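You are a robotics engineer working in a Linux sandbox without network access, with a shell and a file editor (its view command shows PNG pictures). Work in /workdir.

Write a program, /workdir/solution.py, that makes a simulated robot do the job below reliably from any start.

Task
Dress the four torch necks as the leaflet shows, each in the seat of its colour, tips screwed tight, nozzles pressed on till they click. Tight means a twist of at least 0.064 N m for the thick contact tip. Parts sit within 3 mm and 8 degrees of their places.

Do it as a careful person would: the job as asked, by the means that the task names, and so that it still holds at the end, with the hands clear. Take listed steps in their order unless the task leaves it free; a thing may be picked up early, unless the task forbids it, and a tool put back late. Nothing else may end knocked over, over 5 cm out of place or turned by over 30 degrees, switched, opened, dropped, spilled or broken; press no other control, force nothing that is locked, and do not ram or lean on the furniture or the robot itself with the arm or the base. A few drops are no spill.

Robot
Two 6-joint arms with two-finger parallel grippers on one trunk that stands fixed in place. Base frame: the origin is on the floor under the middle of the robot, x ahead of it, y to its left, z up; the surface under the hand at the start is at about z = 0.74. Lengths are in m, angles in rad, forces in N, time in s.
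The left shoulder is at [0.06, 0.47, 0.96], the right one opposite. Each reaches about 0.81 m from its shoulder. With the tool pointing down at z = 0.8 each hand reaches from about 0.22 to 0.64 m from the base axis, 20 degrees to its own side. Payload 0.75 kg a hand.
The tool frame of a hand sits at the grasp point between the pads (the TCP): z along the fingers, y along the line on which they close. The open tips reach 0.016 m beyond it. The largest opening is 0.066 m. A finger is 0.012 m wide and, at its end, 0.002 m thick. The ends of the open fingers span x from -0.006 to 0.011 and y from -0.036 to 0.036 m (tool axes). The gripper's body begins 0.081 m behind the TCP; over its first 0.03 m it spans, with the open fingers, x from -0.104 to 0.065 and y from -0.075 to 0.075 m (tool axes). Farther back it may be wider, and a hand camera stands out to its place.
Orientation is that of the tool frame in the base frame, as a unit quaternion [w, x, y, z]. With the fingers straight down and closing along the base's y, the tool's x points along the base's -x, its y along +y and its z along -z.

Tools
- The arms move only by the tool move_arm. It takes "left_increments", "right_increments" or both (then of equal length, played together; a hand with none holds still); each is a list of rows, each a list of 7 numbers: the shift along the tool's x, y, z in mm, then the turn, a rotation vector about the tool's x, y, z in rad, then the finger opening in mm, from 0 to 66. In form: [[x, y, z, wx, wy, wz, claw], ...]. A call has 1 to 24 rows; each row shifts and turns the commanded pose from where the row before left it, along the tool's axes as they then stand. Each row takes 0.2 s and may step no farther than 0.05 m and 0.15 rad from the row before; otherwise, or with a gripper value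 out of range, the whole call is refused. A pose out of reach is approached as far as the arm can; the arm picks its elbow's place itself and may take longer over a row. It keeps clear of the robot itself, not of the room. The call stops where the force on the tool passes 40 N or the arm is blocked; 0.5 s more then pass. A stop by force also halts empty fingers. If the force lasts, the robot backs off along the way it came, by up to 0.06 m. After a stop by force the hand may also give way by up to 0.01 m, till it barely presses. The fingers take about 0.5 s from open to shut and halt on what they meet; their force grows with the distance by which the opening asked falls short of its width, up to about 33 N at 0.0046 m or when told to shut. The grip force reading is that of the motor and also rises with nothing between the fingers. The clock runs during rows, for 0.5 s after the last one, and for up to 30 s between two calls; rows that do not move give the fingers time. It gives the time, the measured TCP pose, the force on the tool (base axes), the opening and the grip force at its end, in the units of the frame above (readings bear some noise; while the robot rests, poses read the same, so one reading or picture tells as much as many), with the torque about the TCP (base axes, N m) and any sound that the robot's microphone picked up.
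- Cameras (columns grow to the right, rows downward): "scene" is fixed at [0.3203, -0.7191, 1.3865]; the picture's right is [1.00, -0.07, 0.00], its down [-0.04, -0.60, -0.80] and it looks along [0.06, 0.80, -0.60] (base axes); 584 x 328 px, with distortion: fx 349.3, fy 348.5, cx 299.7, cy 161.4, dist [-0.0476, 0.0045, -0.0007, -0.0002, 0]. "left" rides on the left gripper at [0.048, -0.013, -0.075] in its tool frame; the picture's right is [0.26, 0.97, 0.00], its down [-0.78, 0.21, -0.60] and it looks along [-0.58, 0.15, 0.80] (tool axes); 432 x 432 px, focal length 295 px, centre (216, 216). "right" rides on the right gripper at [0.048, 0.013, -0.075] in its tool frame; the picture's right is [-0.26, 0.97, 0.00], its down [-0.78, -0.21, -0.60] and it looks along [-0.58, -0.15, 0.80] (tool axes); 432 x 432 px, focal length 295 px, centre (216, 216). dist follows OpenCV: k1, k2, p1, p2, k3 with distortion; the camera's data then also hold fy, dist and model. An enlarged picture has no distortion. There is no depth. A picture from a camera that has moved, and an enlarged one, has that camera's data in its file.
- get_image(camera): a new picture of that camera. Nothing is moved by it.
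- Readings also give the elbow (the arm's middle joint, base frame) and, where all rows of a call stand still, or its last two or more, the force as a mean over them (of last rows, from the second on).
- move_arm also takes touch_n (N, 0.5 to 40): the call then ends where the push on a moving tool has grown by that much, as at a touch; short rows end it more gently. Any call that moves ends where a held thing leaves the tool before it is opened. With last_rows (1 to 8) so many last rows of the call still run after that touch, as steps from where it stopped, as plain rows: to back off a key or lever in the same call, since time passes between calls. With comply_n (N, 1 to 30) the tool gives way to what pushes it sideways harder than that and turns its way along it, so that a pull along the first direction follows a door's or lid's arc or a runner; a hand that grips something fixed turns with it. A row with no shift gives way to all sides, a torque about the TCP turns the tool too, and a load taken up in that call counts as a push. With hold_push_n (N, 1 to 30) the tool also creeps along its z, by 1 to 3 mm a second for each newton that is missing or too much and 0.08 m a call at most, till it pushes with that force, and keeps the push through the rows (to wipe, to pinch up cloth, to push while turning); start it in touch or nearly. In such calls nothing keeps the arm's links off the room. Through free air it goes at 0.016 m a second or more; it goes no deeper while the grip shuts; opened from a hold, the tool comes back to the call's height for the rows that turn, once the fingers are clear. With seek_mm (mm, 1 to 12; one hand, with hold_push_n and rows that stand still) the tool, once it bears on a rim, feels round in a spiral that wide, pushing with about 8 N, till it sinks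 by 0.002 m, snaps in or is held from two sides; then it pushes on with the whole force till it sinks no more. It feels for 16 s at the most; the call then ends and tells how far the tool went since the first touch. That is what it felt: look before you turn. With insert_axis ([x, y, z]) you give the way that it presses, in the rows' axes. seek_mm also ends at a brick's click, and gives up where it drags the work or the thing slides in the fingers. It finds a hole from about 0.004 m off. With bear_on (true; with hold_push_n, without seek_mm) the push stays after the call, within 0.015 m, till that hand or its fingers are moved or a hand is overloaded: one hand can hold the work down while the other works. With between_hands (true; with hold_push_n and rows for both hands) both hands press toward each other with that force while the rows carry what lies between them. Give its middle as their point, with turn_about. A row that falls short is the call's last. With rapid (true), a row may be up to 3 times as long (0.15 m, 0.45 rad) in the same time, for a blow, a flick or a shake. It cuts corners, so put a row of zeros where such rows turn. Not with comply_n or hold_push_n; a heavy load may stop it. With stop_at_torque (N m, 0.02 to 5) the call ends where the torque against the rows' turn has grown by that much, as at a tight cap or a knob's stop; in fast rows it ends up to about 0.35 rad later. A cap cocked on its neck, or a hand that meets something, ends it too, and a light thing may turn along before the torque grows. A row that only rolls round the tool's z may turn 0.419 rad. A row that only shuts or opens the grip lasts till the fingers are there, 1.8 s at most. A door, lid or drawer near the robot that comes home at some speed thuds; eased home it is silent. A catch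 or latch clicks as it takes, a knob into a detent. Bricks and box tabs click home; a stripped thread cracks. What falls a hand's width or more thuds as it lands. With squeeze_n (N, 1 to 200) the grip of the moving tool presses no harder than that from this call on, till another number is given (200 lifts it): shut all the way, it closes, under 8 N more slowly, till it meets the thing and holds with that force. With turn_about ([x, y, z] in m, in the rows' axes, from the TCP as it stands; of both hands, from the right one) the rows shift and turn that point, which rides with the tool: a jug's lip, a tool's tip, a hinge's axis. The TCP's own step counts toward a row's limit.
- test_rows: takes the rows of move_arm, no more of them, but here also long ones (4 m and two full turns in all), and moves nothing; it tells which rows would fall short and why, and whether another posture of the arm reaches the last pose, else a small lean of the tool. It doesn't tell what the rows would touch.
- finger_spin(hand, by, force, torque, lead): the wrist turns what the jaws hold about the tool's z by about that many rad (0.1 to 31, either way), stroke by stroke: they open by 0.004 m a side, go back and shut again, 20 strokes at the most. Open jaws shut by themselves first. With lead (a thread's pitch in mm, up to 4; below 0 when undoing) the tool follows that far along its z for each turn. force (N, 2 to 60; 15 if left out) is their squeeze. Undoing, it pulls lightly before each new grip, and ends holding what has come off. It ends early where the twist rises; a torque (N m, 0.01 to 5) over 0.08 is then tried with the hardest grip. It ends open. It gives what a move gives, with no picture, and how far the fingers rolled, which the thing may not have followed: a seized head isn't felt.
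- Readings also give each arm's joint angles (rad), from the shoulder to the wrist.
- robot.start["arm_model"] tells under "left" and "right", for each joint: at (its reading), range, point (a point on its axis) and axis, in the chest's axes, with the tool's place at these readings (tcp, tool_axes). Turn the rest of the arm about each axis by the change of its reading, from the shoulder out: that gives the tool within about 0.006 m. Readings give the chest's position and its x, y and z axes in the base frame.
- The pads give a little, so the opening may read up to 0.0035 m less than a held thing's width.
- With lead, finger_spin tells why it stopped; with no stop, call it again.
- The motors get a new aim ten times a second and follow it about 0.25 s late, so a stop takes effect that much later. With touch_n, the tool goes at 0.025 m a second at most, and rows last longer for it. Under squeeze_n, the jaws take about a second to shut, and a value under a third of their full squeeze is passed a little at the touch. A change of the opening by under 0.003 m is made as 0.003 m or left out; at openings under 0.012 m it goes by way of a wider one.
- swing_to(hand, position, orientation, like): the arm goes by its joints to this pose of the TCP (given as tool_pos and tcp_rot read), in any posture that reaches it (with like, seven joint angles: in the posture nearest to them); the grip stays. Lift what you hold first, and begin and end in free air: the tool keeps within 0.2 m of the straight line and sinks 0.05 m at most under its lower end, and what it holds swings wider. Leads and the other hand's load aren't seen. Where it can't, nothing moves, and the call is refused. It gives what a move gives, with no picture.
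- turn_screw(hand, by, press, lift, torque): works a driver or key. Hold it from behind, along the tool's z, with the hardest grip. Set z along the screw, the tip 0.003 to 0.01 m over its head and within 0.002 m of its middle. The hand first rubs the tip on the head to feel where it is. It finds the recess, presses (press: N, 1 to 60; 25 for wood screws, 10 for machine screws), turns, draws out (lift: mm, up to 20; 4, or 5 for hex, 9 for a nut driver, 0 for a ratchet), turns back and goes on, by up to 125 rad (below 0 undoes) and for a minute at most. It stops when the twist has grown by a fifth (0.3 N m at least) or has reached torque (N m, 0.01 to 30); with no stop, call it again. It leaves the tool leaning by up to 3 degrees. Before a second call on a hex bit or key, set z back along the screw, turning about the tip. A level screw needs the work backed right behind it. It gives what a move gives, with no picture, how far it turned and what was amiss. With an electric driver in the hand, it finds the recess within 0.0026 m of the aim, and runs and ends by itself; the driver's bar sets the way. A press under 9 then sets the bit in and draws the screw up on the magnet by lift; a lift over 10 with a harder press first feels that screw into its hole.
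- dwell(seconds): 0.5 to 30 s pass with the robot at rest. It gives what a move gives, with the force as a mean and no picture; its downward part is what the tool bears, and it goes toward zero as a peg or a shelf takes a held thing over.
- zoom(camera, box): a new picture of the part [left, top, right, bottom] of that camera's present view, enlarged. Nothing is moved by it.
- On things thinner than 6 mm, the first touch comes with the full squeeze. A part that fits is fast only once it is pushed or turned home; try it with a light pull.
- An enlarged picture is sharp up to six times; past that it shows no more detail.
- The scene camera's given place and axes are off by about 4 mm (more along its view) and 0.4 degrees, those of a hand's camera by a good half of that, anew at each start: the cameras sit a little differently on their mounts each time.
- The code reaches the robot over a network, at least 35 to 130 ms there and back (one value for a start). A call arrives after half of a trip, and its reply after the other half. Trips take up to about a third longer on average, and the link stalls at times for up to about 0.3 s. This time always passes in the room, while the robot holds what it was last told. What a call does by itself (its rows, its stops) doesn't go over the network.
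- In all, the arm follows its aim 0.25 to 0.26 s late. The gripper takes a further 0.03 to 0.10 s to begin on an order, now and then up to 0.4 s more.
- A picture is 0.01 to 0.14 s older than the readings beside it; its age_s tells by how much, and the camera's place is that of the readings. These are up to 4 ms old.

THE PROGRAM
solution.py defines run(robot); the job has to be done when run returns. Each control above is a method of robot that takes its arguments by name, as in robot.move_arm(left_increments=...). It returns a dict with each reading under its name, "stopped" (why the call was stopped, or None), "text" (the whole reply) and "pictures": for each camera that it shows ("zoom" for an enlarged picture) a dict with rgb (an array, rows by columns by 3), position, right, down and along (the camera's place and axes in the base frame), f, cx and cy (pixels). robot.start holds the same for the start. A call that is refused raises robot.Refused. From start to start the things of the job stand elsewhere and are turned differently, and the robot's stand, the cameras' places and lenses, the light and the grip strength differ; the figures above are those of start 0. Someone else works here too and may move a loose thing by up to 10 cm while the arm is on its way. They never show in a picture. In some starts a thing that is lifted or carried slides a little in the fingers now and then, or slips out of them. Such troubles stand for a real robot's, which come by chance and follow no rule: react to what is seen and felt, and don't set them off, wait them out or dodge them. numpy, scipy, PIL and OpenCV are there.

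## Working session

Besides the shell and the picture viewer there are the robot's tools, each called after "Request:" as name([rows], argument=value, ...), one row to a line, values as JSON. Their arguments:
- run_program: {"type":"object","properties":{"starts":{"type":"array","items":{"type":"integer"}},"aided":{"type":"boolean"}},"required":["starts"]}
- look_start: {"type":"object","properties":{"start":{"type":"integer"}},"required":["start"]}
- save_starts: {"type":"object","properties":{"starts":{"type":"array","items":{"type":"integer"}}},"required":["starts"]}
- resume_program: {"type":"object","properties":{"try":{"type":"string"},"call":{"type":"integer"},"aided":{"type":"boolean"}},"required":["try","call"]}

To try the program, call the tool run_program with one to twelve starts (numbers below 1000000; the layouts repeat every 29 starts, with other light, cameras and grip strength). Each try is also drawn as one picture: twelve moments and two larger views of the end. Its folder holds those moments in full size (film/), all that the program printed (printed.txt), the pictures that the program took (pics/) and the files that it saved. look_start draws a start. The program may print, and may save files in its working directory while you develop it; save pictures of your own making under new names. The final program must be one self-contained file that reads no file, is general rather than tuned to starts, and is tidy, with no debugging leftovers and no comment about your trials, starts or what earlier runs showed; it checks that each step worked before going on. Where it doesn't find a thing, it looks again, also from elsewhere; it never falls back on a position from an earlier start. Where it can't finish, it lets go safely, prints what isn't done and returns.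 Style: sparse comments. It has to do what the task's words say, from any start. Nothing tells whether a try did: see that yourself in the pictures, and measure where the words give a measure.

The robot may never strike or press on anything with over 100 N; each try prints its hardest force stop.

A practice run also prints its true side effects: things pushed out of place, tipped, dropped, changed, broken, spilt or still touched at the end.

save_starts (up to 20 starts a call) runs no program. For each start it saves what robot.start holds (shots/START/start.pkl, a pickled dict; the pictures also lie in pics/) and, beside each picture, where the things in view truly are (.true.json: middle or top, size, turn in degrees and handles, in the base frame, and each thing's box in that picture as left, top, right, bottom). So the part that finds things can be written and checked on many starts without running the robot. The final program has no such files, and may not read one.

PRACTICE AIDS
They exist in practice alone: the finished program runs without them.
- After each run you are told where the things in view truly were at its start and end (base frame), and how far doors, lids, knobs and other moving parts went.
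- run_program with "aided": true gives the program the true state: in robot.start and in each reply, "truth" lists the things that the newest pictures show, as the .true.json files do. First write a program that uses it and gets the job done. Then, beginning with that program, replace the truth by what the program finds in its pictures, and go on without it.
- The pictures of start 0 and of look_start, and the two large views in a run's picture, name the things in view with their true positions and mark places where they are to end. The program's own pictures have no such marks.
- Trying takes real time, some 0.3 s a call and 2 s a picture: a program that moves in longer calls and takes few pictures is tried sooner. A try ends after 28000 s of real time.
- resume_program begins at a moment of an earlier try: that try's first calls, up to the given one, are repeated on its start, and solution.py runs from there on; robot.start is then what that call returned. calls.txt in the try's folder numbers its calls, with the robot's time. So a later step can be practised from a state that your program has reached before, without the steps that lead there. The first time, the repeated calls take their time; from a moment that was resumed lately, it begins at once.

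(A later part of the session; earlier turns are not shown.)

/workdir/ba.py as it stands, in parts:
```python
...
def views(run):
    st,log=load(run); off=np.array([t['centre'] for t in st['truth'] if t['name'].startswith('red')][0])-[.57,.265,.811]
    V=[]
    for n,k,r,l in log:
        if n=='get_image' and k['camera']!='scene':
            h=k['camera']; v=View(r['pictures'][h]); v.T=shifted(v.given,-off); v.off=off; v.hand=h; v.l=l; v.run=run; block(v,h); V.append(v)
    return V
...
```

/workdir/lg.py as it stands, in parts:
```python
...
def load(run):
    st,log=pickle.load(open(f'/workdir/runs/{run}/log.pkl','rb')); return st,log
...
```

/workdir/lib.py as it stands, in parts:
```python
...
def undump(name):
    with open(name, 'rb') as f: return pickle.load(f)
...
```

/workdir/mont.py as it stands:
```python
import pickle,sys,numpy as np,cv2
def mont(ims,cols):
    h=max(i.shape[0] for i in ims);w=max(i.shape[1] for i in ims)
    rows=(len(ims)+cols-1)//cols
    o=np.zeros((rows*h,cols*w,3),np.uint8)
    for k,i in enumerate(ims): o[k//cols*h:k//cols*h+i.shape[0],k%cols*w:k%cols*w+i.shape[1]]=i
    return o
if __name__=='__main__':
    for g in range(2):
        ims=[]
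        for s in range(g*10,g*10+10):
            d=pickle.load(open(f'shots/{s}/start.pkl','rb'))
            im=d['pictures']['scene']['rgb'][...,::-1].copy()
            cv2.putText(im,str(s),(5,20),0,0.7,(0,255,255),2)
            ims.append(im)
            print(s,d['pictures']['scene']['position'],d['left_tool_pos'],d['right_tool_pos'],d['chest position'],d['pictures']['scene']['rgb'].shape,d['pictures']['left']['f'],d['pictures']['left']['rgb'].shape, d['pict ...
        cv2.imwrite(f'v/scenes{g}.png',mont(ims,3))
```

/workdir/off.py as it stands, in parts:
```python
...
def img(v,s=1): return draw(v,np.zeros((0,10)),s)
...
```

```bash
cd /workdir; cat src/arm.py src/bench.py src/parts.py src/plan.py
```

```text
class Link:
    """The robot and its newest readings."""

    def __init__(self, robot):
        self.robot, self.now = robot, robot.start

    def call(self, name, **args):
        reply = getattr(self.robot, name)(**args)
        if "clock" in reply:
            self.now = reply
        return reply


def gravity_torques(hand, q):
    c = chain(hand, q)
    masses = ((1, 0.8, (0.02, 0, 0.2)), (2, 0.75, (0, 0, 0.17)), (5, 0.75, (-0.008, 0, 0.09)))
    out = np.zeros(6)
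    for j in (1, 2, 4):
        arm = sum(m * (c[k][1] + c[k][0] @ p - c[j][1]) for k, m, p in masses if k >= j)
        out[j] = 9.81 * (arm[0] * c[j][0][1, 1] - arm[1] * c[j][0][0, 1])
    return out


class Arm:
    """One arm. Joint vectors are readings; poses are true ones in the world frame, by way of the calibration."""

    # Spread of the errors: joint offsets, base pose, tool pose, sag of shoulder, elbow and wrist.
    SPREAD = np.array([.02, .01, .01, .06, .03, .06, .04, .04, .004, .008, .008, .1,
                       .001, .001, .001, .003, .003, .003, .0003, .001, .001])
    SLACK = np.radians([0.25, 0.7, 0.4, 0.3, 0.2, 0.3])
    DROOP = np.radians([0, 0.7, -0.1, 0.3, 0, 0])

    def __init__(self, link, hand):
        self.link, self.hand = link, hand
        self.origin, self.errors, self.sights = np.eye(4), np.zeros(len(self.SPREAD)), []
        self.given_mount = inv(self.read_pose()) @ View(link.now["pictures"][hand]).given
        self.mount = self.given_mount
        self.claw, self.held = 66.0, None
        self.resync()

    def reading(self, name):
        return self.link.now[f"{self.hand}_{name}"]

    def read_pose(self):
        return pose(Rotation.from_quat(np.roll(self.reading("tcp_rot"), -1)).as_matrix(), self.reading("tool_pos"))

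    def joints_at(self, T):
        rough = np.delete(self.reading("joint angles"), 2) * SIGN[self.hand]
        q = ik(self.hand, T, rough, 0)
        return q if q is not None and np.abs(q - rough).max() < 0.03 else rough

    @property
    def q(self):
        return self.joints_at(self.read_pose())

    @property
    def T(self):
        return self.model(self.q)

    @property
    def shoulder(self):
        return apply(self.origin, SHOULDER[self.hand] + self.errors[6:9])

    def resync(self, way=0):
        """Infers the commanded joints from the readings and the way that each joint last went."""
        self.way = way * np.ones(6)
        self.cmd = self.q - self.DROOP + self.SLACK * self.way

    def base(self, x):
        s = SHOULDER[self.hand]
        return self.origin @ nudged(pose(p=s), x[6:12]) @ pose(p=-s)

    def bend(self, q, x):
        return x[:6] + gravity_torques(self.hand, q) * (0, x[18], x[19], 0, x[20], 0)

    def model(self, q, x=None):
        x = self.errors if x is None else x
        return self.base(x) @ fk(self.hand, q + self.bend(q, x)) @ nudged(np.eye(4), x[12:18])

    def reach(self, T, near=None, slack=0.004):
        """The readings at which the tool is truly at T, or None."""
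        x = self.errors
        q = ik(self.hand, inv(self.base(x)) @ T @ inv(nudged(np.eye(4), x[12:18])), self.q if near is None else near, slack)
        return None if q is None else q - self.bend(q, x)

    def calibrate(self, q, camera, information):
        """Takes in a camera pose that was fitted to the fixtures and fits the arm's errors anew."""
        floor = np.diag([3e-4] * 3 + [1e-3] * 3) ** 2
        weight = np.linalg.cholesky(np.linalg.inv(np.linalg.inv(information + 1e-3 * np.eye(6)) + floor)).T
        self.sights = self.sights[:12] + self.sights[12:][-20:] + [(q, camera, weight)]

        def residuals(x):
            return np.concatenate([w @ offset(C, self.model(s, x) @ self.mount) for s, C, w in self.sights])
        first = len(self.sights) < 4
        self.errors = solve(lambda x: residuals(x) / 2.5, self.errors, self.SPREAD * 2.5, 0, 1, 4 if first else 2, first)[0]

    def picture(self, box=None, gain=None):
        if box is None:
            pic = self.link.call("get_image", camera=self.hand)["pictures"][self.hand]
        else:
            pic = self.link.call("zoom", camera=self.hand, box=[float(b) for b in box])["pictures"]["zoom"]
        view = View(pic, gain=gain)
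        view.q = self.joints_at(view.given @ inv(self.given_mount))
        view.opening, view.arm = self.reading("opening"), self
        view.T = self.mount
        for side in (-1, 1):
            view.block(finger_corners(view.opening, side, FINGER[:4]))
        view.T = self.model(view.q) @ self.mount
        return view

    def fit_mount(self, views):
        """Places the camera on the hand by the edges of the own fingers."""
        x = np.zeros(6)
        for reach in (12, 8, 5, 3, 2):
            found = []
            for v in views:
                E = finger_edges(v.opening)
                i, uv, n = v.find_edges(E, reach, nudged(self.given_mount, x), False)
                found.append((v, E[i, :3], uv, n))

            def residuals(y):
                T = nudged(self.given_mount, y)
                return np.concatenate([((v.project(X, T) - uv) * n).sum(1) for v, X, uv, n in found])
            x, r, _ = solve(residuals, x, [0.0015] * 3 + [0.003] * 3, 0, max(0.5, reach / 3), 2)
        self.mount = nudged(self.given_mount, x)
        return np.mean(np.abs(r) < 0.6)

    def send(self, path, **options):
        """Plays a list of commanded joint vectors; tells why it stopped, if it did."""
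        poses = [fk(self.hand, q) for q in [self.cmd] + list(path)]
        steps = [inv(a) @ b for a, b in zip(poses, poses[1:])]
        rows = [[*(1e3 * D[:3, 3]).tolist(), *rotvec(D[:3, :3]).tolist(), float(self.claw)] for D in steps]
        for i in range(0, len(rows), 24):
            self.reply = self.link.call("move_arm", **{f"{self.hand}_increments": rows[i:i + 24]}, **options)
            if self.reply["stopped"]:
                self.resync()
                return self.reply["stopped"]
        self.cmd = path[-1]
        if "hold_push_n" in options or "comply_n" in options:
            self.resync()
        return None

    def follow(self, targets, step=0.045, turn=0.14, rest=1, **options):
        """Leads the joints through these readings, with their friction allowed for."""
        path, last, at, way = [], self.cmd, self.q, self.way.copy()
        for q in targets:
            way = np.where(np.abs(q - at) > 0.002, np.sign(q - at), way)
            goal = last + (q - at) + self.SLACK * (way - self.way)
            path += between(self.hand, last, goal, step, turn)
            last, at, self.way = goal, q, way
        stopped = self.send(path + [last] * rest, **options)
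        if not stopped and sum(np.abs(b - a).max() for a, b in zip(path, path[1:])) > 0.3:
            self.resync(self.way)
        return stopped

    def glide(self, T, step=0.02, **options):
        """Moves the tool to T along a straight line."""
        A, q, targets = self.T, self.q, []
        d = offset(A, T)
        n = int(max(np.linalg.norm(d[:3]) / max(step, 0.01), np.linalg.norm(d[3:]) / 0.12)) + 1
        for i in range(1, n + 1):
            q = self.reach(nudged(A, d * i / n), q, 0.001)
            if q is None:
                return "out of reach"
            targets.append(q)
        return self.follow(targets, step * 1.5, **options)

    def grip(self, opening, **options):
        self.claw = float(np.clip(1e3 * opening, 0, 66))
        self.send([self.cmd] * 2, **options)
        return self.reading("opening")


def between(hand, a, b, step, turn):
    """Joint vectors from a to b whose tool poses are at most a step and a turn apart."""
    n = 1
    while True:
        path = [a + (b - a) * i / n for i in range(n + 1)]
        poses = [fk(hand, q) for q in path]
        d = np.array([offset(A, B) for A, B in zip(poses, poses[1:])])
        over = max(np.linalg.norm(d[:, :3], axis=1).max() / step, np.linalg.norm(d[:, 3:], axis=1).max() / turn)
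        if over <= 1:
            return path[1:]
        n = max(n + 1, int(n * over))


def fixture_costs(view):
    """Model points of the yellow tip rest and of the labels, each with a map of the distance to its colour."""
    r, g, b = np.moveaxis(view.rgb, -1, 0)
    top = view.rgb.max(-1) + 10
    yellow = (np.minimum(r, g) - b) / top > 0.4
    label = ((b - r) / top > 0.25) | (((r - g) / top > 0.4) & ((g - b) / top < 0.12)) | ((g - np.maximum(r, b)) / top > 0.18)
    rest = [(-0.115 + x, y, TIP_REST[1, 2]) for x in (-0.01, 0.01) for y in np.linspace(-0.09, 0.09, 14)]
    labels = [c + (x, y, 0) for c in LABELS for x in (-0.003, 0.003) for y in (-0.014, 0, 0.014)]
    around = [c + (x, y, 0) for c in LABELS for x, y in ((0.018, 0.015), (0.018, -0.015), (0, 0.036))]
    out = []
    for X, mask in ((rest, yellow), (labels, label), (around, ~(label | yellow))):
        d = np.minimum(cv2.distanceTransform((~mask).astype(np.uint8), cv2.DIST_L2, 3), 12)
        d[view.blocked > 0] = 7
        out.append((np.array(X), d))
    return out


def mismatch(view, costs, R, p):
    """The mean colour distance, in pixels, for each of many moves of the fixtures."""
    total = 0
    for X, d in costs:
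        uv = view.project(np.einsum("kij,nj->kni", R, X) + p[:, None])
        total = total + np.where(view.free(uv, False), view.sample(d, uv), 7).sum(1)
    return total / sum(len(X) for X, _ in costs)


def search_fixtures(view):
    """The pose of the fixtures in the frame of the view, and the mismatch."""
    costs, best = fixture_costs(view), (None, np.inf)
    centre = view.on_plane(np.array([[view.w / 2, view.h / 2.5]]), TABLE)[0] * (1, 1, 0)
    grid = np.arange(-0.36, 0.361, 0.009)
    p = centre + np.stack(np.meshgrid(grid, grid, [0]), -1).reshape(-1, 3)
    for yaw in np.arange(-0.6, 0.61, 0.06):
        c = mismatch(view, costs, np.broadcast_to(rz(yaw), (len(p), 3, 3)), p)
        if c.min() < best[1]:
            best = pose(rz(yaw), p[c.argmin()]), c.min()
    return best


def turn_to_fixtures(view, span):
    """Turns the camera until the colours of the fixtures lie where the model has them."""
    costs, eye, w = fixture_costs(view), view.T[:3, 3], np.zeros(3)
    for span, n in ((span, 15), (span / 7, 7)):
        g = np.linspace(-span, span, n)
        W = w + np.stack(np.meshgrid(g, g, g), -1).reshape(-1, 3)
        R = Rotation.from_rotvec(W).as_matrix()
        w = W[(mismatch(view, costs, R, eye - R @ eye) + 15 * (W ** 2).sum(1)).argmin()]
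    view.T = pose(rot(-w) @ view.T[:3, :3], eye)


def fit_fixtures(view, hidden, reaches, spread):
    """Fits the camera's pose to the fixtures' edges; gives the information, or None where the fit is poor."""
    start, x = view.T, np.zeros(6)
    E = fixture_edges(start[:3, 3])
    E = E[~hidden(E[:, :3], start[:3, 3])]
    for reach in reaches:
        i, uv, n = view.find_edges(E, reach, nudged(start, x))
        if len(i) < 40:
            return None
        x, r, H = solve(lambda y: ((view.project(E[i, :3], nudged(start, y)) - uv) * n).sum(1),
                        x, spread, 0, max(0.5, reach / 3), 3)
    view.quality = (np.abs(r) < 0.7).sum(), np.mean(np.abs(r) < 0.7)
    if view.quality[0] < 60 or view.quality[1] < 0.55:
        return None
    view.T = nudged(start, x)
    return H


def lying(x, y, yaw, shape):
    """The pose of a part that lies on the table with its middle at x, y and its top end toward yaw."""
    R = rz(yaw) @ ry(np.pi / 2)
    return pose(R, np.array((x, y, TABLE + shape.radius)) - R[:, 2] * shape.length / 2)


def fit_shape(shape, sights, place, spread, reaches, extra=None):
    """Fits place(x) to the part's edges. A sight is a view, its camera's pose and a test for hidden points.

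    Reaches are in mm. Gives the pose, the share of edge points found where expected, and their number.
    """
    x, share, count = np.zeros(len(spread)), 0, 0
    for reach in reaches:
        found, T, count = [], place(x), 0
        for view, camera, hidden in sights:
            eye = camera[:3, 3]
            pixel = np.linalg.norm(apply(T, shape.length / 2 * EZ) - eye) / view.f[0]
            E = shape.edges(apply(inv(T), eye), max(0.001, 1.5 * pixel))
            if extra:
                E = np.vstack([E, extra(apply(inv(T), eye))])
            W = moved(T, E)
            seen = view.free(view.project(W[:, :3], camera), hidden is None)
            if hidden:
                seen &= ~hidden(W[:, :3], eye)
            i, uv, n = view.find_edges(W[seen], max(1.5, 1e-3 * reach / pixel), camera, False)
            found.append((view, camera, E[seen][i, :3], uv, n, max(0.6 * pixel, 2e-4, 3e-4 * reach) / pixel))
            count += seen.sum()
        if sum(len(f[2]) for f in found) < 8:
            return T, 0, count

        def residuals(y):
            P = place(y)
            return np.concatenate([((v.project(apply(P, X), c) - uv) * n).sum(1) / s for v, c, X, uv, n, s in found])
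        x, r, _ = solve(residuals, x, spread, 0, 1, 3)
        share = (np.abs(r) < 1.3).sum() / count
    return place(x), share, count


def fit_on_table(shape, T, sights, reaches=(4, 2, 1, 0.5), spread=0.01):
    """Fits a part's place and turn, with its height and lean kept."""
    middle = apply(T, shape.length / 2 * EZ)

    def place(x):
        return pose(p=middle + (x[0], x[1], 0)) @ pose(rz(x[2])) @ shifted(T, -middle)
    return fit_shape(shape, sights, place, [spread, spread, 0.5 if abs(T[2, 2]) < 0.9 else 1e-6], reaches)


def foot_edges(eye):
    E = box_outline((-0.0068, -0.0088, 0.0002), (0.0068, 0.0088, 0.0195), eye, WARM, (12, 15, 16))
    return E[~behind_post(E[:, :3], eye, (0, 0), 0.0146, 0.0198, 0.027)]


def fit_in_hand(shape, T, views, reaches, spread=0.004, extra=None):
    """Fits a held part's pose in the tool frame; the pads keep it near their middle plane."""
    sights = [(v, v.arm.mount, lambda X, eye, v=v: behind_fingers(X, eye, v.opening)) for v in views]
    pivot = apply(T, np.clip(apply(inv(T), 0.008 * EZ)[2], 0, shape.length) * EZ)
    across = unit(np.cross(T[:3, 2], EY))

    def place(x):
        R = rot(x[3] * EY) @ rot(x[4] * across) @ rot(x[5] * T[:3, 2])
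        return pose(p=pivot + x[:3]) @ pose(R) @ shifted(T, -pivot)
    return fit_shape(shape, sights, place, [spread, 0.001, spread, 25 * spread, 0.04, 0.2 if extra else 1e-6], reaches, extra)


def limb_points(arm, q):
    """Points along the forearm and the wrist, in the world."""
    c = chain(arm.hand, q)
    return apply(arm.base(arm.errors), np.linspace(c[2][1], c[3][1], 7))


def room(world, arm, q, opening=None, held=None, skip=()):
    """How much more room than needed the arm, and what it holds, has at q."""
    T = arm.model(q)
    P, keep = gripper_shell(arm.hand, arm.claw / 1e3 if opening is None else opening)
    if held is not None:
        P, keep = np.vstack([P, apply(held.T, held.shape.shell)]), np.concatenate([keep, np.zeros(len(held.shape.shell))])
    return min((world.gaps(apply(T, P), skip) - keep).min(), world.gaps(limb_points(arm, q), skip, within=0.08).min() - 0.05)


def route(world, arm, goal, margin=0.015):
    """Joint vectors that lead the arm clear of everything to goal, or None."""
    start, up = arm.q, np.array([0, -1.0, 0, 0, 0, 0])
    ends = [min(margin, room(world, arm, q, held=arm.held) - 0.001) for q in (start, goal)]
    lifts = (0, 0.1, 0.2, 0.35, 0.5)
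    checked = {}

    def clear(a, b):
        key = a.tobytes() + b.tobytes()
        if key not in checked:
            checked[key] = False
            for q in between(arm.hand, a, b, 0.012, 0.09):
                p = fk(arm.hand, q)
                need = min([margin] + [e + 0.2 * np.abs(offset(fk(arm.hand, s), p) * (1, 1, 1, .1, .1, .1)).sum()
                                       for e, s in zip(ends, (start, goal))])
                if room(world, arm, q, held=arm.held) < need:
                    return False
            checked[key] = True
        return checked[key]

    for a, b in sorted(((a, b) for a in lifts for b in lifts), key=sum):
        stops = [start] + [start + a * up] * (a > 0) + [goal + b * up] * (b > 0) + [goal]
        if all(clear(p, q) for p, q in zip(stops, stops[1:])):
            return stops[1:]
    return None
```

```bash
cd /workdir; cat src/dev.py x1.py off.py e8.py; cat m.py; ls runs shots
```

```text
import pickle, time, copy
np.set_printoptions(precision=4, suppress=True, linewidth=170)
LOG = []
_call = Link.call
def _logged(self, name, **k):
    r = _call(self, name, **k)
    LOG.append((name, k, {a: b for a, b in r.items() if a not in ('pictures',)}))
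    return r
Link.call = _logged
VIEWS = []
_pic = Arm.picture
def _picture(self, *a, **k):
    v = _pic(self, *a, **k); v.call = len(LOG); v.hand = self.hand; VIEWS.append(v); return v
Arm.picture = _picture
def _vstate(self):
    d = {k: v for k, v in self.__dict__.items() if k not in ('rgb', 'grey', 'chroma', 'warm', 'arm', 'blocked')}
    d['raw'] = np.clip(np.round(self.rgb / self.gain), 0, 255).astype(np.uint8); d['blk'] = np.packbits(self.blocked); return d
def _vset(self, d):
    self.__dict__.update(d); self.rgb = d['raw'].astype(np.float32) * d['gain']
    self.blocked = np.unpackbits(d['blk'])[:self.h * self.w].reshape(self.h, self.w)
View.__getstate__ = _vstate; View.__setstate__ = _vset
Link.__getstate__ = lambda s: {'now': {k: v for k, v in s.now.items() if k != 'pictures'}}
def plain(o):
    return o
def dump(name, obj):
    import io
    class P(pickle.Pickler):
        def reducer_override(self, o):
            if isinstance(o, type) and globals().get(o.__name__) is o and o.__module__ == __name__ :
                return eval, ('__import__("sys").modules["builtins"].DEVG[%r]' % o.__name__,)
            return NotImplemented
    with open(name, 'wb') as f: P(f).dump(obj)
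import builtins; builtins.DEVG = globals()
def undump(name):
    with open(name, 'rb') as f: return pickle.load(f)
def rep(a, T=None, tag=''):
    e = '' if T is None else 'err %s' % (offset(T, a.T) * [1e3, 1e3, 1e3, 57.3, 57.3, 57.3]).round(2)
    print(tag, a.hand[0], '#%d t %.1f' % (len(LOG), a.link.now['clock']), (a.T[:3, 3] * 1e3).round(1), e, 'F', a.reading('ft_force'), 'op', a.reading('opening'), a.reading('grip_force'))
def draw(v, E, s=1.0, col=(0, 255, 255), im=None, r=1.0):
    if im is None: im = cv2.resize(np.clip(v.rgb[..., ::-1], 0, 255).astype(np.uint8), None, fx=s, fy=s, interpolation=cv2.INTER_CUBIC)
    for p in v.project(E[:, :3]):
        if abs(p).max() < 2000: cv2.circle(im, (int((p[0] * s - .5) * 16), int((p[1] * s - .5) * 16)), int(16 * r), col, -1, cv2.LINE_AA, 4)
    return im


def hidden0(X, eye):
    h = behind_box(X, eye, *RAIL)
    for x in (-0.165, -0.095, -0.025, 0.045):
        h |= behind_post(X, eye, (x, 0.245), 0.015, 0.76, 0.88)
    return h

def look_pose(a, eye, target, spin):
    """tool pose whose camera is at eye and has the target between the fingertips"""
    m = a.mount; d = unit(m[:3, :3] @ [0, -0.3, 1])
    w = unit(np.subtract(target, eye)); ax = np.cross(d, w)
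    R = rot(w * spin) @ rot(unit(ax) * np.arccos(d @ w))
    return pose(R, np.array(eye) - R @ m[:3, 3])

def best_look(a, eye, target, spin=None):
    out = []
    for s in np.arange(0, 6.28, 0.15):
        T = look_pose(a, eye, target, s); q = a.reach(T, slack=0.01)
        if q is None or q[4] < 0.3 or abs(q[5]) > 2.7 or abs(q[3]) > 2.5: continue
        low = apply(T, [(0, 0, .016), (-.104, 0, -.081), (.065, 0, -.081), (0, .075, -.081), (0, -.075, -.081)])[:, 2].min()
        out.append(((abs(q[5] - spin) if spin is not None else -low * 30 + 0.1 * abs(q[5])), low, q))
    return min(out, key=lambda o: o[0]) if out else None

def hop(a, q):
    up = np.array([0, -1, 0, 0, 0, 0.]); q0 = a.q
    def lift(q):
        d = 0
        while fk(a.hand, q + d * up)[2, 3] < 0.95: d += 0.03
        return q + d * up
    s = a.follow([lift(q0), lift(q), q], rest=2)
    if s: print('STOP', s)

def startup(robot):
    link = Link(robot); arms = [Arm(link, h) for h in HANDS]
    for a, s in zip(arms, (1, -1)):
        a.park = a.reach(pose(aim(0, 0), (0.28, 0.47 * s, 1.05)))
    hop(arms[1], arms[1].park)
    origin = None
    for a, s in zip(arms, (1, -1)):
        hop(a, a.reach(pose(aim(-0.5 * s, 0.0), (0.36, 0.1 * s, 1.06))))
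        v1 = a.picture(); a.grip(0.032); v2 = a.picture(); a.grip(0.066)
        print('mount', a.fit_mount([v1, v2]), offset(a.given_mount, a.mount) * 1e3)
        v1.T = a.model(v1.q) @ a.mount
        F, c = search_fixtures(v1); print('found', F[:3, 3], rotvec(F[:3, :3]), c)
        a.origin = inv(F); v1.T = a.origin @ v1.T
        def sight(v, span):
            T0 = v.T
            if span: turn_to_fixtures(v, span)
            H = fit_fixtures(v, hidden0, (10, 6, 4, 2, 2), [0.02] * 3 + [0.2] * 3)
            print(' sight', getattr(v, 'quality', None), (offset(T0, v.T) * 1e3).round(1), H is not None)
            if H is not None: a.calibrate(v.q, v.T, H)
        sight(v1, 0.1)
        plan = [((-0.20, 0.10, 1.06), (-0.06, 0.03), 1.3), ((-0.12, 0.20, 1.05), (-0.04, 0.05), -1.5), ((-0.02, 0.12, 1.03), (-0.05, 0.0), 0.3),
                ((-0.22, -0.05, 0.97), (-0.04, 0.0), 0), ((-0.2, 0.17, 0.99), (-0.03, 0.02), 2.4), ((-0.13, 0.0, 0.99), (-0.04, 0.0), -0.5),
                ((-0.25, 0.05, 0.96), (0, 0.02), -2.4), ((-0.15, 0.08, 0.93), (-0.02, 0.02), 0), ((-0.05, 0.22, 1.0), (-0.05, 0.04), 0)]
        for k, (eye, tg, spin) in enumerate(plan):
            o = best_look(a, np.multiply(eye, (1, s, 1)), (tg[0], tg[1] * s, 0.76), spin)
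            if o is None or o[1] < 0.8: print('skip', o); continue
            hop(a, o[2]); sight(a.picture(), 0.1 if k < 3 else 0.03)
        print('errors', (a.errors * 1e3).round(1), link.now['clock'])
        hop(a, a.park)
    return link, arms

def zoom_at(a, X, size, v):
    uv = v.project(np.array([X]))[0]; h = np.clip(size / 2 / v.depth(X) * v.f[0], 36, 216)
    uv = np.clip(uv, h, 432 - h)
    return a.picture([uv[0] - h, uv[1] - h, uv[0] + h, uv[1] + h], v.gain)

def truth_of(robot):
    tr = robot.start['truth']; off = [np.array(t['centre']) for t in tr if t['name'].startswith('red')][0] - (0.045, 0.245, 0.811)
    return [(t['name'], np.array(t['centre']) - off, t['yaw']) for t in tr]

def truth_world(tr):
    w = World()
    for n, c, yaw in tr:
        if 'neck' in n: w.things.append(Thing(NECK, pose(p=(c[0], c[1], 0.7433)), n.split()[0]))
        elif 'ring' in n: w.things.append(Thing(RING, pose(p=(c[0], c[1], TABLE))))
        elif 'diff' in n: w.things.append(Thing(DIFFUSER, pose(p=(c[0], c[1], TABLE))))
        else:
            sh = TIP if 'tip' in n else NOZZLE; w.things.append(Thing(sh, lying(c[0], c[1], np.radians(yaw), sh)))
    return w

def resume(robot, name):
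    S = undump(name); S['link'].robot = robot; S['link'].now = robot.start
    LOG.extend([None] * S['n']); return S

def keep(name, link, **k):
    dump(name, dict(n=len(LOG), link=link, **k)); print('kept', name, len(LOG))

def go(w, a, T):
    q = a.reach(T) if T.shape == (4, 4) else T
    assert q is not None, 'reach'
    p = route(w, a, q); assert p is not None, ('route', room(w, a, q, held=a.held))
    s = a.follow(p)
    if s: print('STOP', s)

def settle(a, T, tol=0.0006, tries=6, verbose=False):
    for k in range(tries):
        e = offset(a.T, T)
        if verbose: print('   settle', k, (e * [1e3, 1e3, 1e3, 57.3, 57.3, 57.3]).round(2))
        if np.linalg.norm(e[:3]) < tol and np.linalg.norm(e[3:]) < 0.02: return k
        a.follow([a.reach(T)])
    return tries
import numpy as np,cv2,pickle,sys
exec(open('/workdir/lib.py').read())
from mont import mont
def facing(v,X,half,hz,res):
    """rectify onto the vertical plane through X that faces the camera"""
    d=X-v.T[:3,3]; U=unit(np.cross(d,EZ))
    us=np.arange(-half,half,res); zs=np.arange(hz[1],hz[0],-res)
    P=X*(1,1,0)+us[None,:,None]*U+zs[:,None,None]*EZ
    im=np.clip(v.sample(v.rgb,v.project(P),cv2.BORDER_CONSTANT),0,255).astype('u1')[...,::-1].copy()
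    for t in np.arange(-np.floor(half/.002),half/.002)*.002:
        k=int(round((t+half)/res)); big=round(t*1000)%10==0; cv2.line(im,(k,0),(k,12 if big else 6),(0,255,255))
        if big: cv2.putText(im,'%d'%round(t*1000),(k-8,24),0,0.35,(0,255,255))
    for t in np.arange(np.ceil(hz[0]/.002),hz[1]/.002)*.002:
        k=int(round((hz[1]-t)/res)); big=round(t*1000)%10==0; cv2.line(im,(0,k),(12 if big else 6,k),(0,255,255))
        if big: cv2.putText(im,'%d'%round(t*1000),(13,k+3),0,0.35,(0,255,255))
    return im
def img(v,s=1): return draw(v,np.zeros((0,10)),s)
def flat(v,X,yaw,hu,hv,res):
    U=rz(yaw)[:,0]; V=rz(yaw)[:,1]
    us=np.arange(-hu,hu,res); vs=np.arange(hv,-hv,-res)
    P=X+us[None,:,None]*U+vs[:,None,None]*V
    im=np.clip(v.sample(v.rgb,v.project(P),cv2.BORDER_CONSTANT),0,255).astype('u1')[...,::-1].copy()
    for t in np.arange(-np.floor(hu/.001),hu/.001)*.001:
        k=int(round((t+hu)/res)); big=round(t*1000)%5==0; cv2.line(im,(k,0),(k,12 if big else 6),(0,255,255))
        if big: cv2.putText(im,'%d'%round(t*1000),(k-8,24),0,0.35,(0,255,255))
    for t in np.arange(-np.floor(hv/.001),hv/.001)*.001:
        k=int(round((hv-t)/res)); big=round(t*1000)%5==0; cv2.line(im,(0,k),(12 if big else 6,k),(0,255,255))
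        if big: cv2.putText(im,'%d'%round(t*1000),(13,k+3),0,0.35,(0,255,255))
    return im

def run(robot):
    link = Link(robot); rng = np.random.default_rng(0); out = []
    arms = [Arm(link, h) for h in HANDS]
    for a, s in zip(arms, (1, -1)): hop(a, a.reach(pose(aim(0, 0), (0.28, 0.47 * s, 1.05))))
    for a, s, (az, tilt) in zip(arms, (1, -1), ((-0.7, 0.7), (0.2, 1.4))):
        hop(a, a.reach(pose(aim(az, tilt), (0.5, 0.08 * s, 0.97))))
        c0 = a.cmd.copy(); rec = []
        for k in range(110):
            sg = np.radians((0.2, 0.5, 1.0)[k // 37]); d = rng.normal(0, sg, 6) * (rng.random(6) < 0.7)
            c = a.cmd + d - 0.15 * (a.cmd - c0) * (d != 0)
            a.send([c]); rec.append((c, a.q))
            if k % 10 == 9: a.send([c]); rec.append((c, a.q))
        out.append(rec); hop(a, a.reach(pose(aim(0, 0), (0.28, 0.47 * s, 1.05))))
    pickle.dump(out, open('id.pkl', 'wb'))
import sys,cv2,glob,os
from mont import mont
out=sys.argv[1];cols=int(sys.argv[2])
ims=[]
for f in sys.argv[3:]:
    im=cv2.imread(f); cv2.putText(im,os.path.basename(f)[:-4],(3,14),0,0.5,(0,255,255),1); ims.append(im)
cv2.imwrite(out,mont(ims,cols))
runs:
002_start1
003_start0
004_start0
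005_start0
006_start0
006_start3
007_start0
007_start2
007_start9
008_start0
008_start2
009_start0
010_start0
011_start0
011_start2

shots:
0
1
10
11
12
13
14
15
16
17
18
19
2
3
4
5
6
7
8
9
```

View /workdir/start0/pics/000_scene.png

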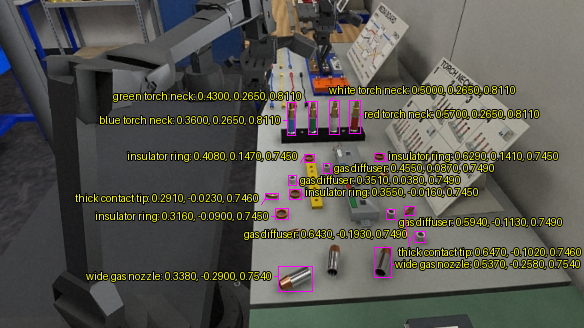

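```bash
cd /workdir; cat e7.py; cat runs/010_start0/printed.txt | tail -30; ls runs/010_start0 runs/010_start0/pics | head -80; tail -30 runs/010_start0/calls.txt | cut -c1-200
```

```text
def run(robot):
    link, (L, R) = startup(robot)
    w = truth_world(truth_of(robot))
    keep('s0.pkl', link, L=L, R=R, w=w)
    nk = [t for t in w.things if t.colour == 'blue'][0]
    Rm = aim(-np.pi / 2, np.radians(50)); c = apply(nk.T, 0.048 * EZ)
    G = lambda d: pose(Rm, c - Rm[:, 2] * d)
    L.grip(0.045)
    go(w, L, G(0.06)); rep(L, G(0.06))
    for d in (0.012, 0.004, -0.004, -0.012, 0.004):
        L.glide(G(d)); settle(L, G(d), verbose=True); rep(L, G(d))
        L.grip(0); L.grip(0); rep(L, G(d), 'grip %g' % d); v = L.picture()
        if d != 0.004 or L.link.now['clock'] < t_last(): L.grip(0.045)
    L.glide(shifted(L.T, 0.035 * EZ)); rep(L)
    L.held = nk; w.things.remove(nk); nk.T = inv(G(0.004)) @ nk.T
    v = L.picture(); F = apply(L.T @ nk.T, 0.01 * EZ); zoom_at(L, F, 0.05, v)
    keep('s1.pkl', link, L=L, R=R, w=w)
    go(w, L, pose(aim(-np.pi / 2, np.radians(50)), (-0.17, 0.1, 0.9))); F = apply(L.T @ nk.T, 0.01 * EZ)
    v = L.picture(); zoom_at(L, F, 0.05, v)
    for d in ((0, -0.15, 0.0), (-0.1, -0.1, 0.0), (0.1, -0.1, 0.02)):
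        o = best_look(R, F + d, F)
        if o is None or o[1] < 0.78: print('skip', o); continue
        go(w, R, o[2]); v = R.picture(); zoom_at(R, F, 0.04, v); print('F', F, L.T @ nk.T)
    H = np.array((-0.165, 0.245, 0.763)); o = best_look(R, H + (0.0, -0.25, 0.3), H)
    link.call('zoom', camera='scene', box=[270, 110, 334, 146])
    dump('views.pkl', VIEWS)
_n = [0]
def t_last():
    _n[0] += 1
    return 1e9 if _n[0] == 1 else 0
   settle 5 [ 0.26 -0.54  1.13 -0.6   0.01  0.56]
 l #88 t 159.5 [-165.9  241.   788.3] err [-0.94 -0.97 -0.39 -0.3   0.45  0.5 ] F [1.4, 0.1, 0.8] op 0.0452 0.0
grip -0.004 l #90 t 161.6 [-165.9  240.8  788.4] err [-0.94 -1.14 -0.3  -0.47  0.34  0.65] F [1.3, -0.4, 2.2] op 0.0224 32.9
   settle 0 [-4.26 -1.21 -1.62  0.05  0.4  -0.54]
   settle 1 [ 1.74 -0.61  1.37 -0.28  0.01  0.19]
   settle 2 [-0.3   1.12 -0.99  0.36 -0.15  0.34]
   settle 3 [-1.85 -0.4  -0.69 -0.21  0.49 -0.49]
   settle 4 [ 1.02 -0.17  1.34 -0.26 -0.28  0.33]
   settle 5 [-0.28  1.18 -2.7   0.3   0.1  -0.05]
 l #99 t 169.4 [-167.2  236.5  781.2] err [-2.22  0.69 -2.39  0.27  0.28 -0.33] F [-0.9, 1.1, 5.2] op 0.0445 0.0
grip -0.012 l #101 t 171.5 [-166.1  236.3  781.3] err [-1.13  0.52 -2.28  0.18  0.1  -0.15] F [-0.5, 0.3, 6.1] op 0.0232 32.9
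   settle 0 [-5.3   0.5  -1.71  0.1   0.33 -1.13]
   settle 1 [ 0.97 -0.3   1.83  0.21 -0.05  0.13]
   settle 2 [-1.09 -1.13 -1.66 -0.16  0.23 -0.36]
   settle 3 [-0.92  0.63  0.35 -0.03  0.05  0.18]
   settle 4 [ 0.38  1.06 -1.21  0.37  0.   -0.53]
   settle 5 [ 0.67  0.31  1.36 -0.25 -0.08  0.87]
 l #110 t 179.4 [-165.1  247.5  795.1] err [-0.09 -0.6   1.25  0.08  0.05  0.4 ] F [3.0, -0.8, -2.8] op 0.0452 0.0
grip 0.004 l #112 t 181.5 [-165.5  247.5  795.2] err [-0.49 -0.59  1.33 -0.02 -0.13  0.22] F [2.0, -0.6, 0.0] op 0.0232 33.1
 l #114 t 182.8 [-168.3  248.3  827.5]  F [2.8, 0.3, -7.3] op 0.0232 33.0
kept s1.pkl 116
F [-0.1727  0.099   0.8566] [[ 1.     -0.0041 -0.0005 -0.1719]
 [ 0.0041  0.9999 -0.0112  0.0988]
 [ 0.0005  0.0112  0.9999  0.8468]
 [ 0.      0.      0.      1.    ]]
skip (np.float64(-21.746325658535568), np.float64(0.7250458805842566), array([ 1.3897,  1.1174,  1.4521, -2.3382,  1.4314, -0.0505]))
F [-0.1727  0.099   0.8566] [[ 1.     -0.0041 -0.0005 -0.1717]
 [ 0.0041  0.9999 -0.0112  0.0986]
 [ 0.0005  0.0112  0.9999  0.8468]
 [ 0.      0.      0.      1.    ]]
runs/010_start0:
calls.txt
film
film.png
pics
printed.txt
s0.pkl
s1.pkl
solution.py
views.pkl

runs/010_start0/pics:
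000_left.json
000_left.png
000_right.json
000_right.png
000_scene.json
000_scene.png
004_left.json
004_left.png
006_left.json
006_left.png
010_left.json
010_left.png
014_left.json
014_left.png
018_left.json
018_left.png
021_left.json
021_left.png
025_left.json
025_left.png
029_left.json
029_left.png
032_left.json
032_left.png
034_left.json
034_left.png
037_left.json
037_left.png
041_right.json
041_right.png
043_right.json
043_right.png
047_right.json
047_right.png
051_right.json
051_right.png
055_right.json
055_right.png
058_right.json
058_right.png
060_right.json
060_right.png
064_right.json
064_right.png
067_right.json
067_right.png
071_right.json
071_right.png
073_right.json
073_right.png
089_left.json
089_left.png
101_left.json
101_left.png
113_left.json
113_left.png
125_left.json
125_left.png
137_left.json
137_left.png
139_left.json
139_left.png
140_zoom.json
140_zoom.png
142_left.json
142_left.png
143_zoom.json
143_zoom.png
98 168.5 s move_arm
99 169.4 s move_arm
100 170.6 s move_arm
101 171.5 s move_arm
102 171.6 s get_image
103 172.7 s move_arm
104 173.7 s move_arm
105 174.6 s move_arm
106 175.6 s move_arm
107 176.5 s move_arm
108 177.5 s move_arm
109 178.4 s move_arm
110 179.4 s move_arm
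111 180.6 s move_arm
112 181.5 s move_arm
113 181.6 s get_image
114 182.8 s move_arm
115 182.8 s get_image
116 182.9 s zoom
117 184.7 s move_arm
118 184.7 s get_image
119 184.8 s zoom
120 190.2 s move_arm
121 191.2 s move_arm
122 191.3 s get_image
123 191.4 s zoom
124 193.9 s move_arm
125 194.0 s get_image
126 194.1 s zoom
127 194.1 s zoom
```

```bash
cd /workdir; cat > t3.py <<'E'
import pickle,numpy as np
np.set_printoptions(precision=2,suppress=True,linewidth=170)
for s in (0,2):
  D=pickle.load(open(f'runs/011_start{s}/id.pkl','rb'))
  for rec in D:
    C=np.degrees([r[0] for r in rec]);Q=np.degrees([r[1] for r in rec])
    dC=np.diff(C,axis=0);dQ=np.diff(Q,axis=0)
    allz=np.abs(dC).max(1)<1e-9
    print('repeat: rms dq',np.sqrt((dQ[allz]**2).mean(0)))
    print(' own cmd zero:',np.array([np.sqrt((dQ[(np.abs(dC[:,j])<1e-9)&~allz,j]**2).mean()) for j in range(6)]))
D=pickle.load(open(f'runs/011_start0/id.pkl','rb'))[0]
C=np.degrees([r[0] for r in D]);Q=np.degrees([r[1] for r in D])
for k in range(1,36): print((C[k]-C[k-1]),(Q[k]-Q[k-1]),(Q[k]-C[k]))
E
python t3.py
```

```text
repeat: rms dq [0.03 0.03 0.05 0.09 0.1  0.1 ]
 own cmd zero: [0.04 0.1  0.16 0.36 0.25 0.31]
repeat: rms dq [0.04 0.03 0.06 0.07 0.12 0.08]
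 own cmd zero: [0.05 0.07 0.12 0.34 0.2  0.24]
repeat: rms dq [0.03 0.04 0.06 0.15 0.15 0.2 ]
 own cmd zero: [0.05 0.06 0.15 0.33 0.32 0.32]
repeat: rms dq [0.03 0.05 0.09 0.2  0.09 0.16]
 own cmd zero: [0.05 0.07 0.15 0.3  0.16 0.28]
[-0.47 -0.04 -0.27 -0.15 -0.11 -0.07] [-0.27 -0.01  0.09 -0.48  0.17  0.38] [ 0.39  0.06  0.46 -0.16  0.42  0.43]
[ 0.25  0.03 -0.13  0.   -0.08  0.04] [-0.08 -0.01 -0.26  0.19  0.02 -0.43] [ 0.06  0.03  0.32  0.03  0.51 -0.04]
[-0.1  -0.02  0.2   0.   -0.22  0.3 ] [ 0.08 -0.02  0.07 -0.59 -0.24  0.84] [ 0.24  0.03  0.19 -0.57  0.5   0.5 ]
[0.4  0.27 0.08 0.   0.06 0.08] [ 0.    0.05  0.   -0.05  0.08  0.31] [-0.16 -0.19  0.11 -0.62  0.51  0.72]
[-0.1   0.    0.35 -0.08  0.12  0.  ] [-0.04  0.1   0.04  0.31 -0.2  -0.24] [-0.09 -0.09 -0.19 -0.23  0.19  0.48]
[ 0.   -0.16  0.31  0.   -0.1   0.  ] [ 0.02 -0.04  0.56  0.11 -0.38 -0.07] [-0.08  0.03  0.06 -0.12 -0.1   0.42]
[-0.26  0.    0.    0.   -0.1   0.  ] [ 0.03 -0.    0.04  0.12 -0.02 -0.32] [ 0.21  0.03  0.1   0.   -0.02  0.1 ]
[ 0.07 -0.13 -0.37  0.    0.16  0.  ] [-0.06  0.08 -0.14  0.27  0.66 -0.19] [ 0.09  0.24  0.33  0.28  0.48 -0.09]
[ 0.    0.09  0.    0.06  0.02 -0.02] [ 0.04 -0.04  0.1  -0.25 -0.14  0.24] [ 0.13  0.11  0.43 -0.03  0.32  0.17]
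[0. 0. 0. 0. 0. 0.] [ 0.01  0.01 -0.03 -0.01  0.02  0.02] [ 0.13  0.12  0.4  -0.04  0.34  0.19]
[ 0.18  0.16 -0.03 -0.26  0.   -0.21] [-0.07  0.   -0.02 -0.57 -0.03  0.03] [-0.12 -0.04  0.41 -0.35  0.31  0.43]
[0.05 0.04 0.   0.06 0.24 0.  ] [ 0.03  0.03 -0.09 -0.22  0.02  0.18] [-0.15 -0.06  0.31 -0.63  0.09  0.61]
[ 0.07  0.03 -0.11  0.    0.   -0.19] [ 0.03  0.09 -0.12 -0.26  0.24  0.32] [-0.18  0.    0.31 -0.89  0.33  1.11]
[ 0.    0.02 -0.04  0.    0.    0.1 ] [-0.04  0.02 -0.01  0.57 -0.12 -0.41] [-0.23 -0.    0.34 -0.32  0.21  0.59]
[-0.32  0.    0.    0.    0.    0.17] [ 0.04  0.    0.02 -0.22  0.15 -0.09] [ 0.13  0.    0.36 -0.54  0.36  0.34]
[-0.02 -0.08 -0.23  0.18 -0.04 -0.13] [ 0.03 -0.02 -0.09  0.66 -0.08 -0.24] [ 0.17  0.06  0.49 -0.07  0.31  0.22]
[-0.23  0.19  0.01 -0.03  0.33 -0.28] [-0.05  0.03  0.02 -0.12  0.04 -0.13] [ 0.36 -0.09  0.5  -0.16  0.02  0.37]
[0.21 0.1  0.   0.07 0.   0.  ] [-0.03  0.07 -0.07  0.14  0.15 -0.12] [ 0.11 -0.13  0.43 -0.08  0.17  0.25]
[ 0.15 -0.08 -0.1  -0.15  0.    0.01] [ 0.04  0.02 -0.07 -0.4   0.09  0.14] [ 0.   -0.03  0.46 -0.33  0.26  0.39]
[-0.02  0.   -0.17  0.    0.    0.26] [ 0.02 -0.03 -0.1  -0.03  0.    0.2 ] [ 0.04 -0.06  0.52 -0.36  0.26  0.33]
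[0. 0. 0. 0. 0. 0.] [-0.03  0.01 -0.05  0.21  0.09 -0.16] [ 0.01 -0.05  0.47 -0.16  0.35  0.17]
[-0.21  0.2   0.    0.   -0.14  0.33] [-0.    0.    0.07 -0.11 -0.34  0.22] [ 0.22 -0.24  0.54 -0.27  0.15  0.05]
[ 0.    0.12 -0.13  0.21  0.15 -0.2 ] [ 0.01  0.11 -0.12 -0.01  0.01  0.01] [ 0.23 -0.25  0.54 -0.48  0.01  0.27]
[ 0.    0.    0.   -0.11  0.    0.  ] [-0.    0.03 -0.04  0.    0.02 -0.  ] [ 0.23 -0.23  0.5  -0.37  0.03  0.27]
[ 0.04  0.   -0.07 -0.23  0.24  0.05] [0. 0. 0. 0. 0. 0.] [ 0.19 -0.23  0.57 -0.14 -0.21  0.21]
[-0.16  0.    0.   -0.17 -0.37  0.  ] [-0.01  0.09 -0.06 -0.07  0.08  0.03] [ 0.34 -0.14  0.51 -0.04  0.24  0.25]
[0.   0.13 0.21 0.2  0.   0.01] [-0.    0.07  0.11 -0.57 -0.05  0.48] [ 0.34 -0.2   0.4  -0.82  0.19  0.72]
[-0.03  0.12 -0.17  0.27  0.01 -0.21] [-0.01  0.01 -0.02  0.01  0.01 -0.02] [ 0.35 -0.3   0.55 -1.07  0.19  0.92]
[ 0.    0.04  0.06  0.1  -0.1   0.  ] [-0.03  0.09 -0.01  1.29 -0.02 -0.87] [ 0.32 -0.26  0.49  0.11  0.27  0.05]
[ 0.    0.    0.    0.24 -0.35 -0.22] [-0.02  0.22 -0.28  0.01  0.06 -0.02] [ 0.31 -0.04  0.2  -0.12  0.68  0.25]
[ 0.06  0.18  0.2  -0.34  0.45 -0.06] [ 0.04  0.19 -0.04 -0.55  0.09  0.24] [ 0.28 -0.04 -0.03 -0.33  0.32  0.55]
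[0. 0. 0. 0. 0. 0.] [-0.02  0.    0.01  0.02 -0.02 -0.03] [ 0.26 -0.03 -0.02 -0.31  0.31  0.52]
[ 0.   -0.46  0.    0.21 -0.1  -0.14] [-0.03  0.    0.01  0.48 -0.02 -0.34] [ 0.23  0.42 -0.01 -0.03  0.38  0.31]
[ 0.    0.03  0.31  0.   -0.13  0.  ] [ 0.06 -0.    0.15 -0.1  -0.3   0.  ] [ 0.29  0.39 -0.17 -0.13  0.21  0.32]
[ 0.08 -0.28 -0.1  -0.21  0.   -0.15] [-0.08 -0.03  0.12 -0.46 -0.01 -0.05] [ 0.13  0.64  0.05 -0.39  0.2   0.42]
```

```bash
cd /workdir; cat > t4.py <<'E'
exec(open('off.py').read()); exec(open('x1.py').read())
V=undump('runs/010_start0/views.pkl')
for i,v in enumerate(V): 
    if v.call>110: print(i,v.call,v.hand,v.rgb.shape,v.f)
ims=[cv2.resize(img(v),(400,400)) for v in V if v.call in (115,116,119,122,123,126)]
cv2.imwrite('v/a.png',mont(ims,3))
E
python t4.py
```

```text
26 113 left (432, 432, 3) [295.3 295.3]
27 115 left (432, 432, 3) [295.3 295.3]
28 116 left (432, 432, 3) [804.2 804.2]
29 118 left (432, 432, 3) [295.3 295.3]
30 119 left (432, 432, 3) [805.8 805.8]
31 122 right (432, 432, 3) [295.3 295.3]
32 123 right (432, 432, 3) [1561.2 1561.2]
33 125 right (432, 432, 3) [295.3 295.3]
34 126 right (432, 432, 3) [1529.4 1529.4]
```

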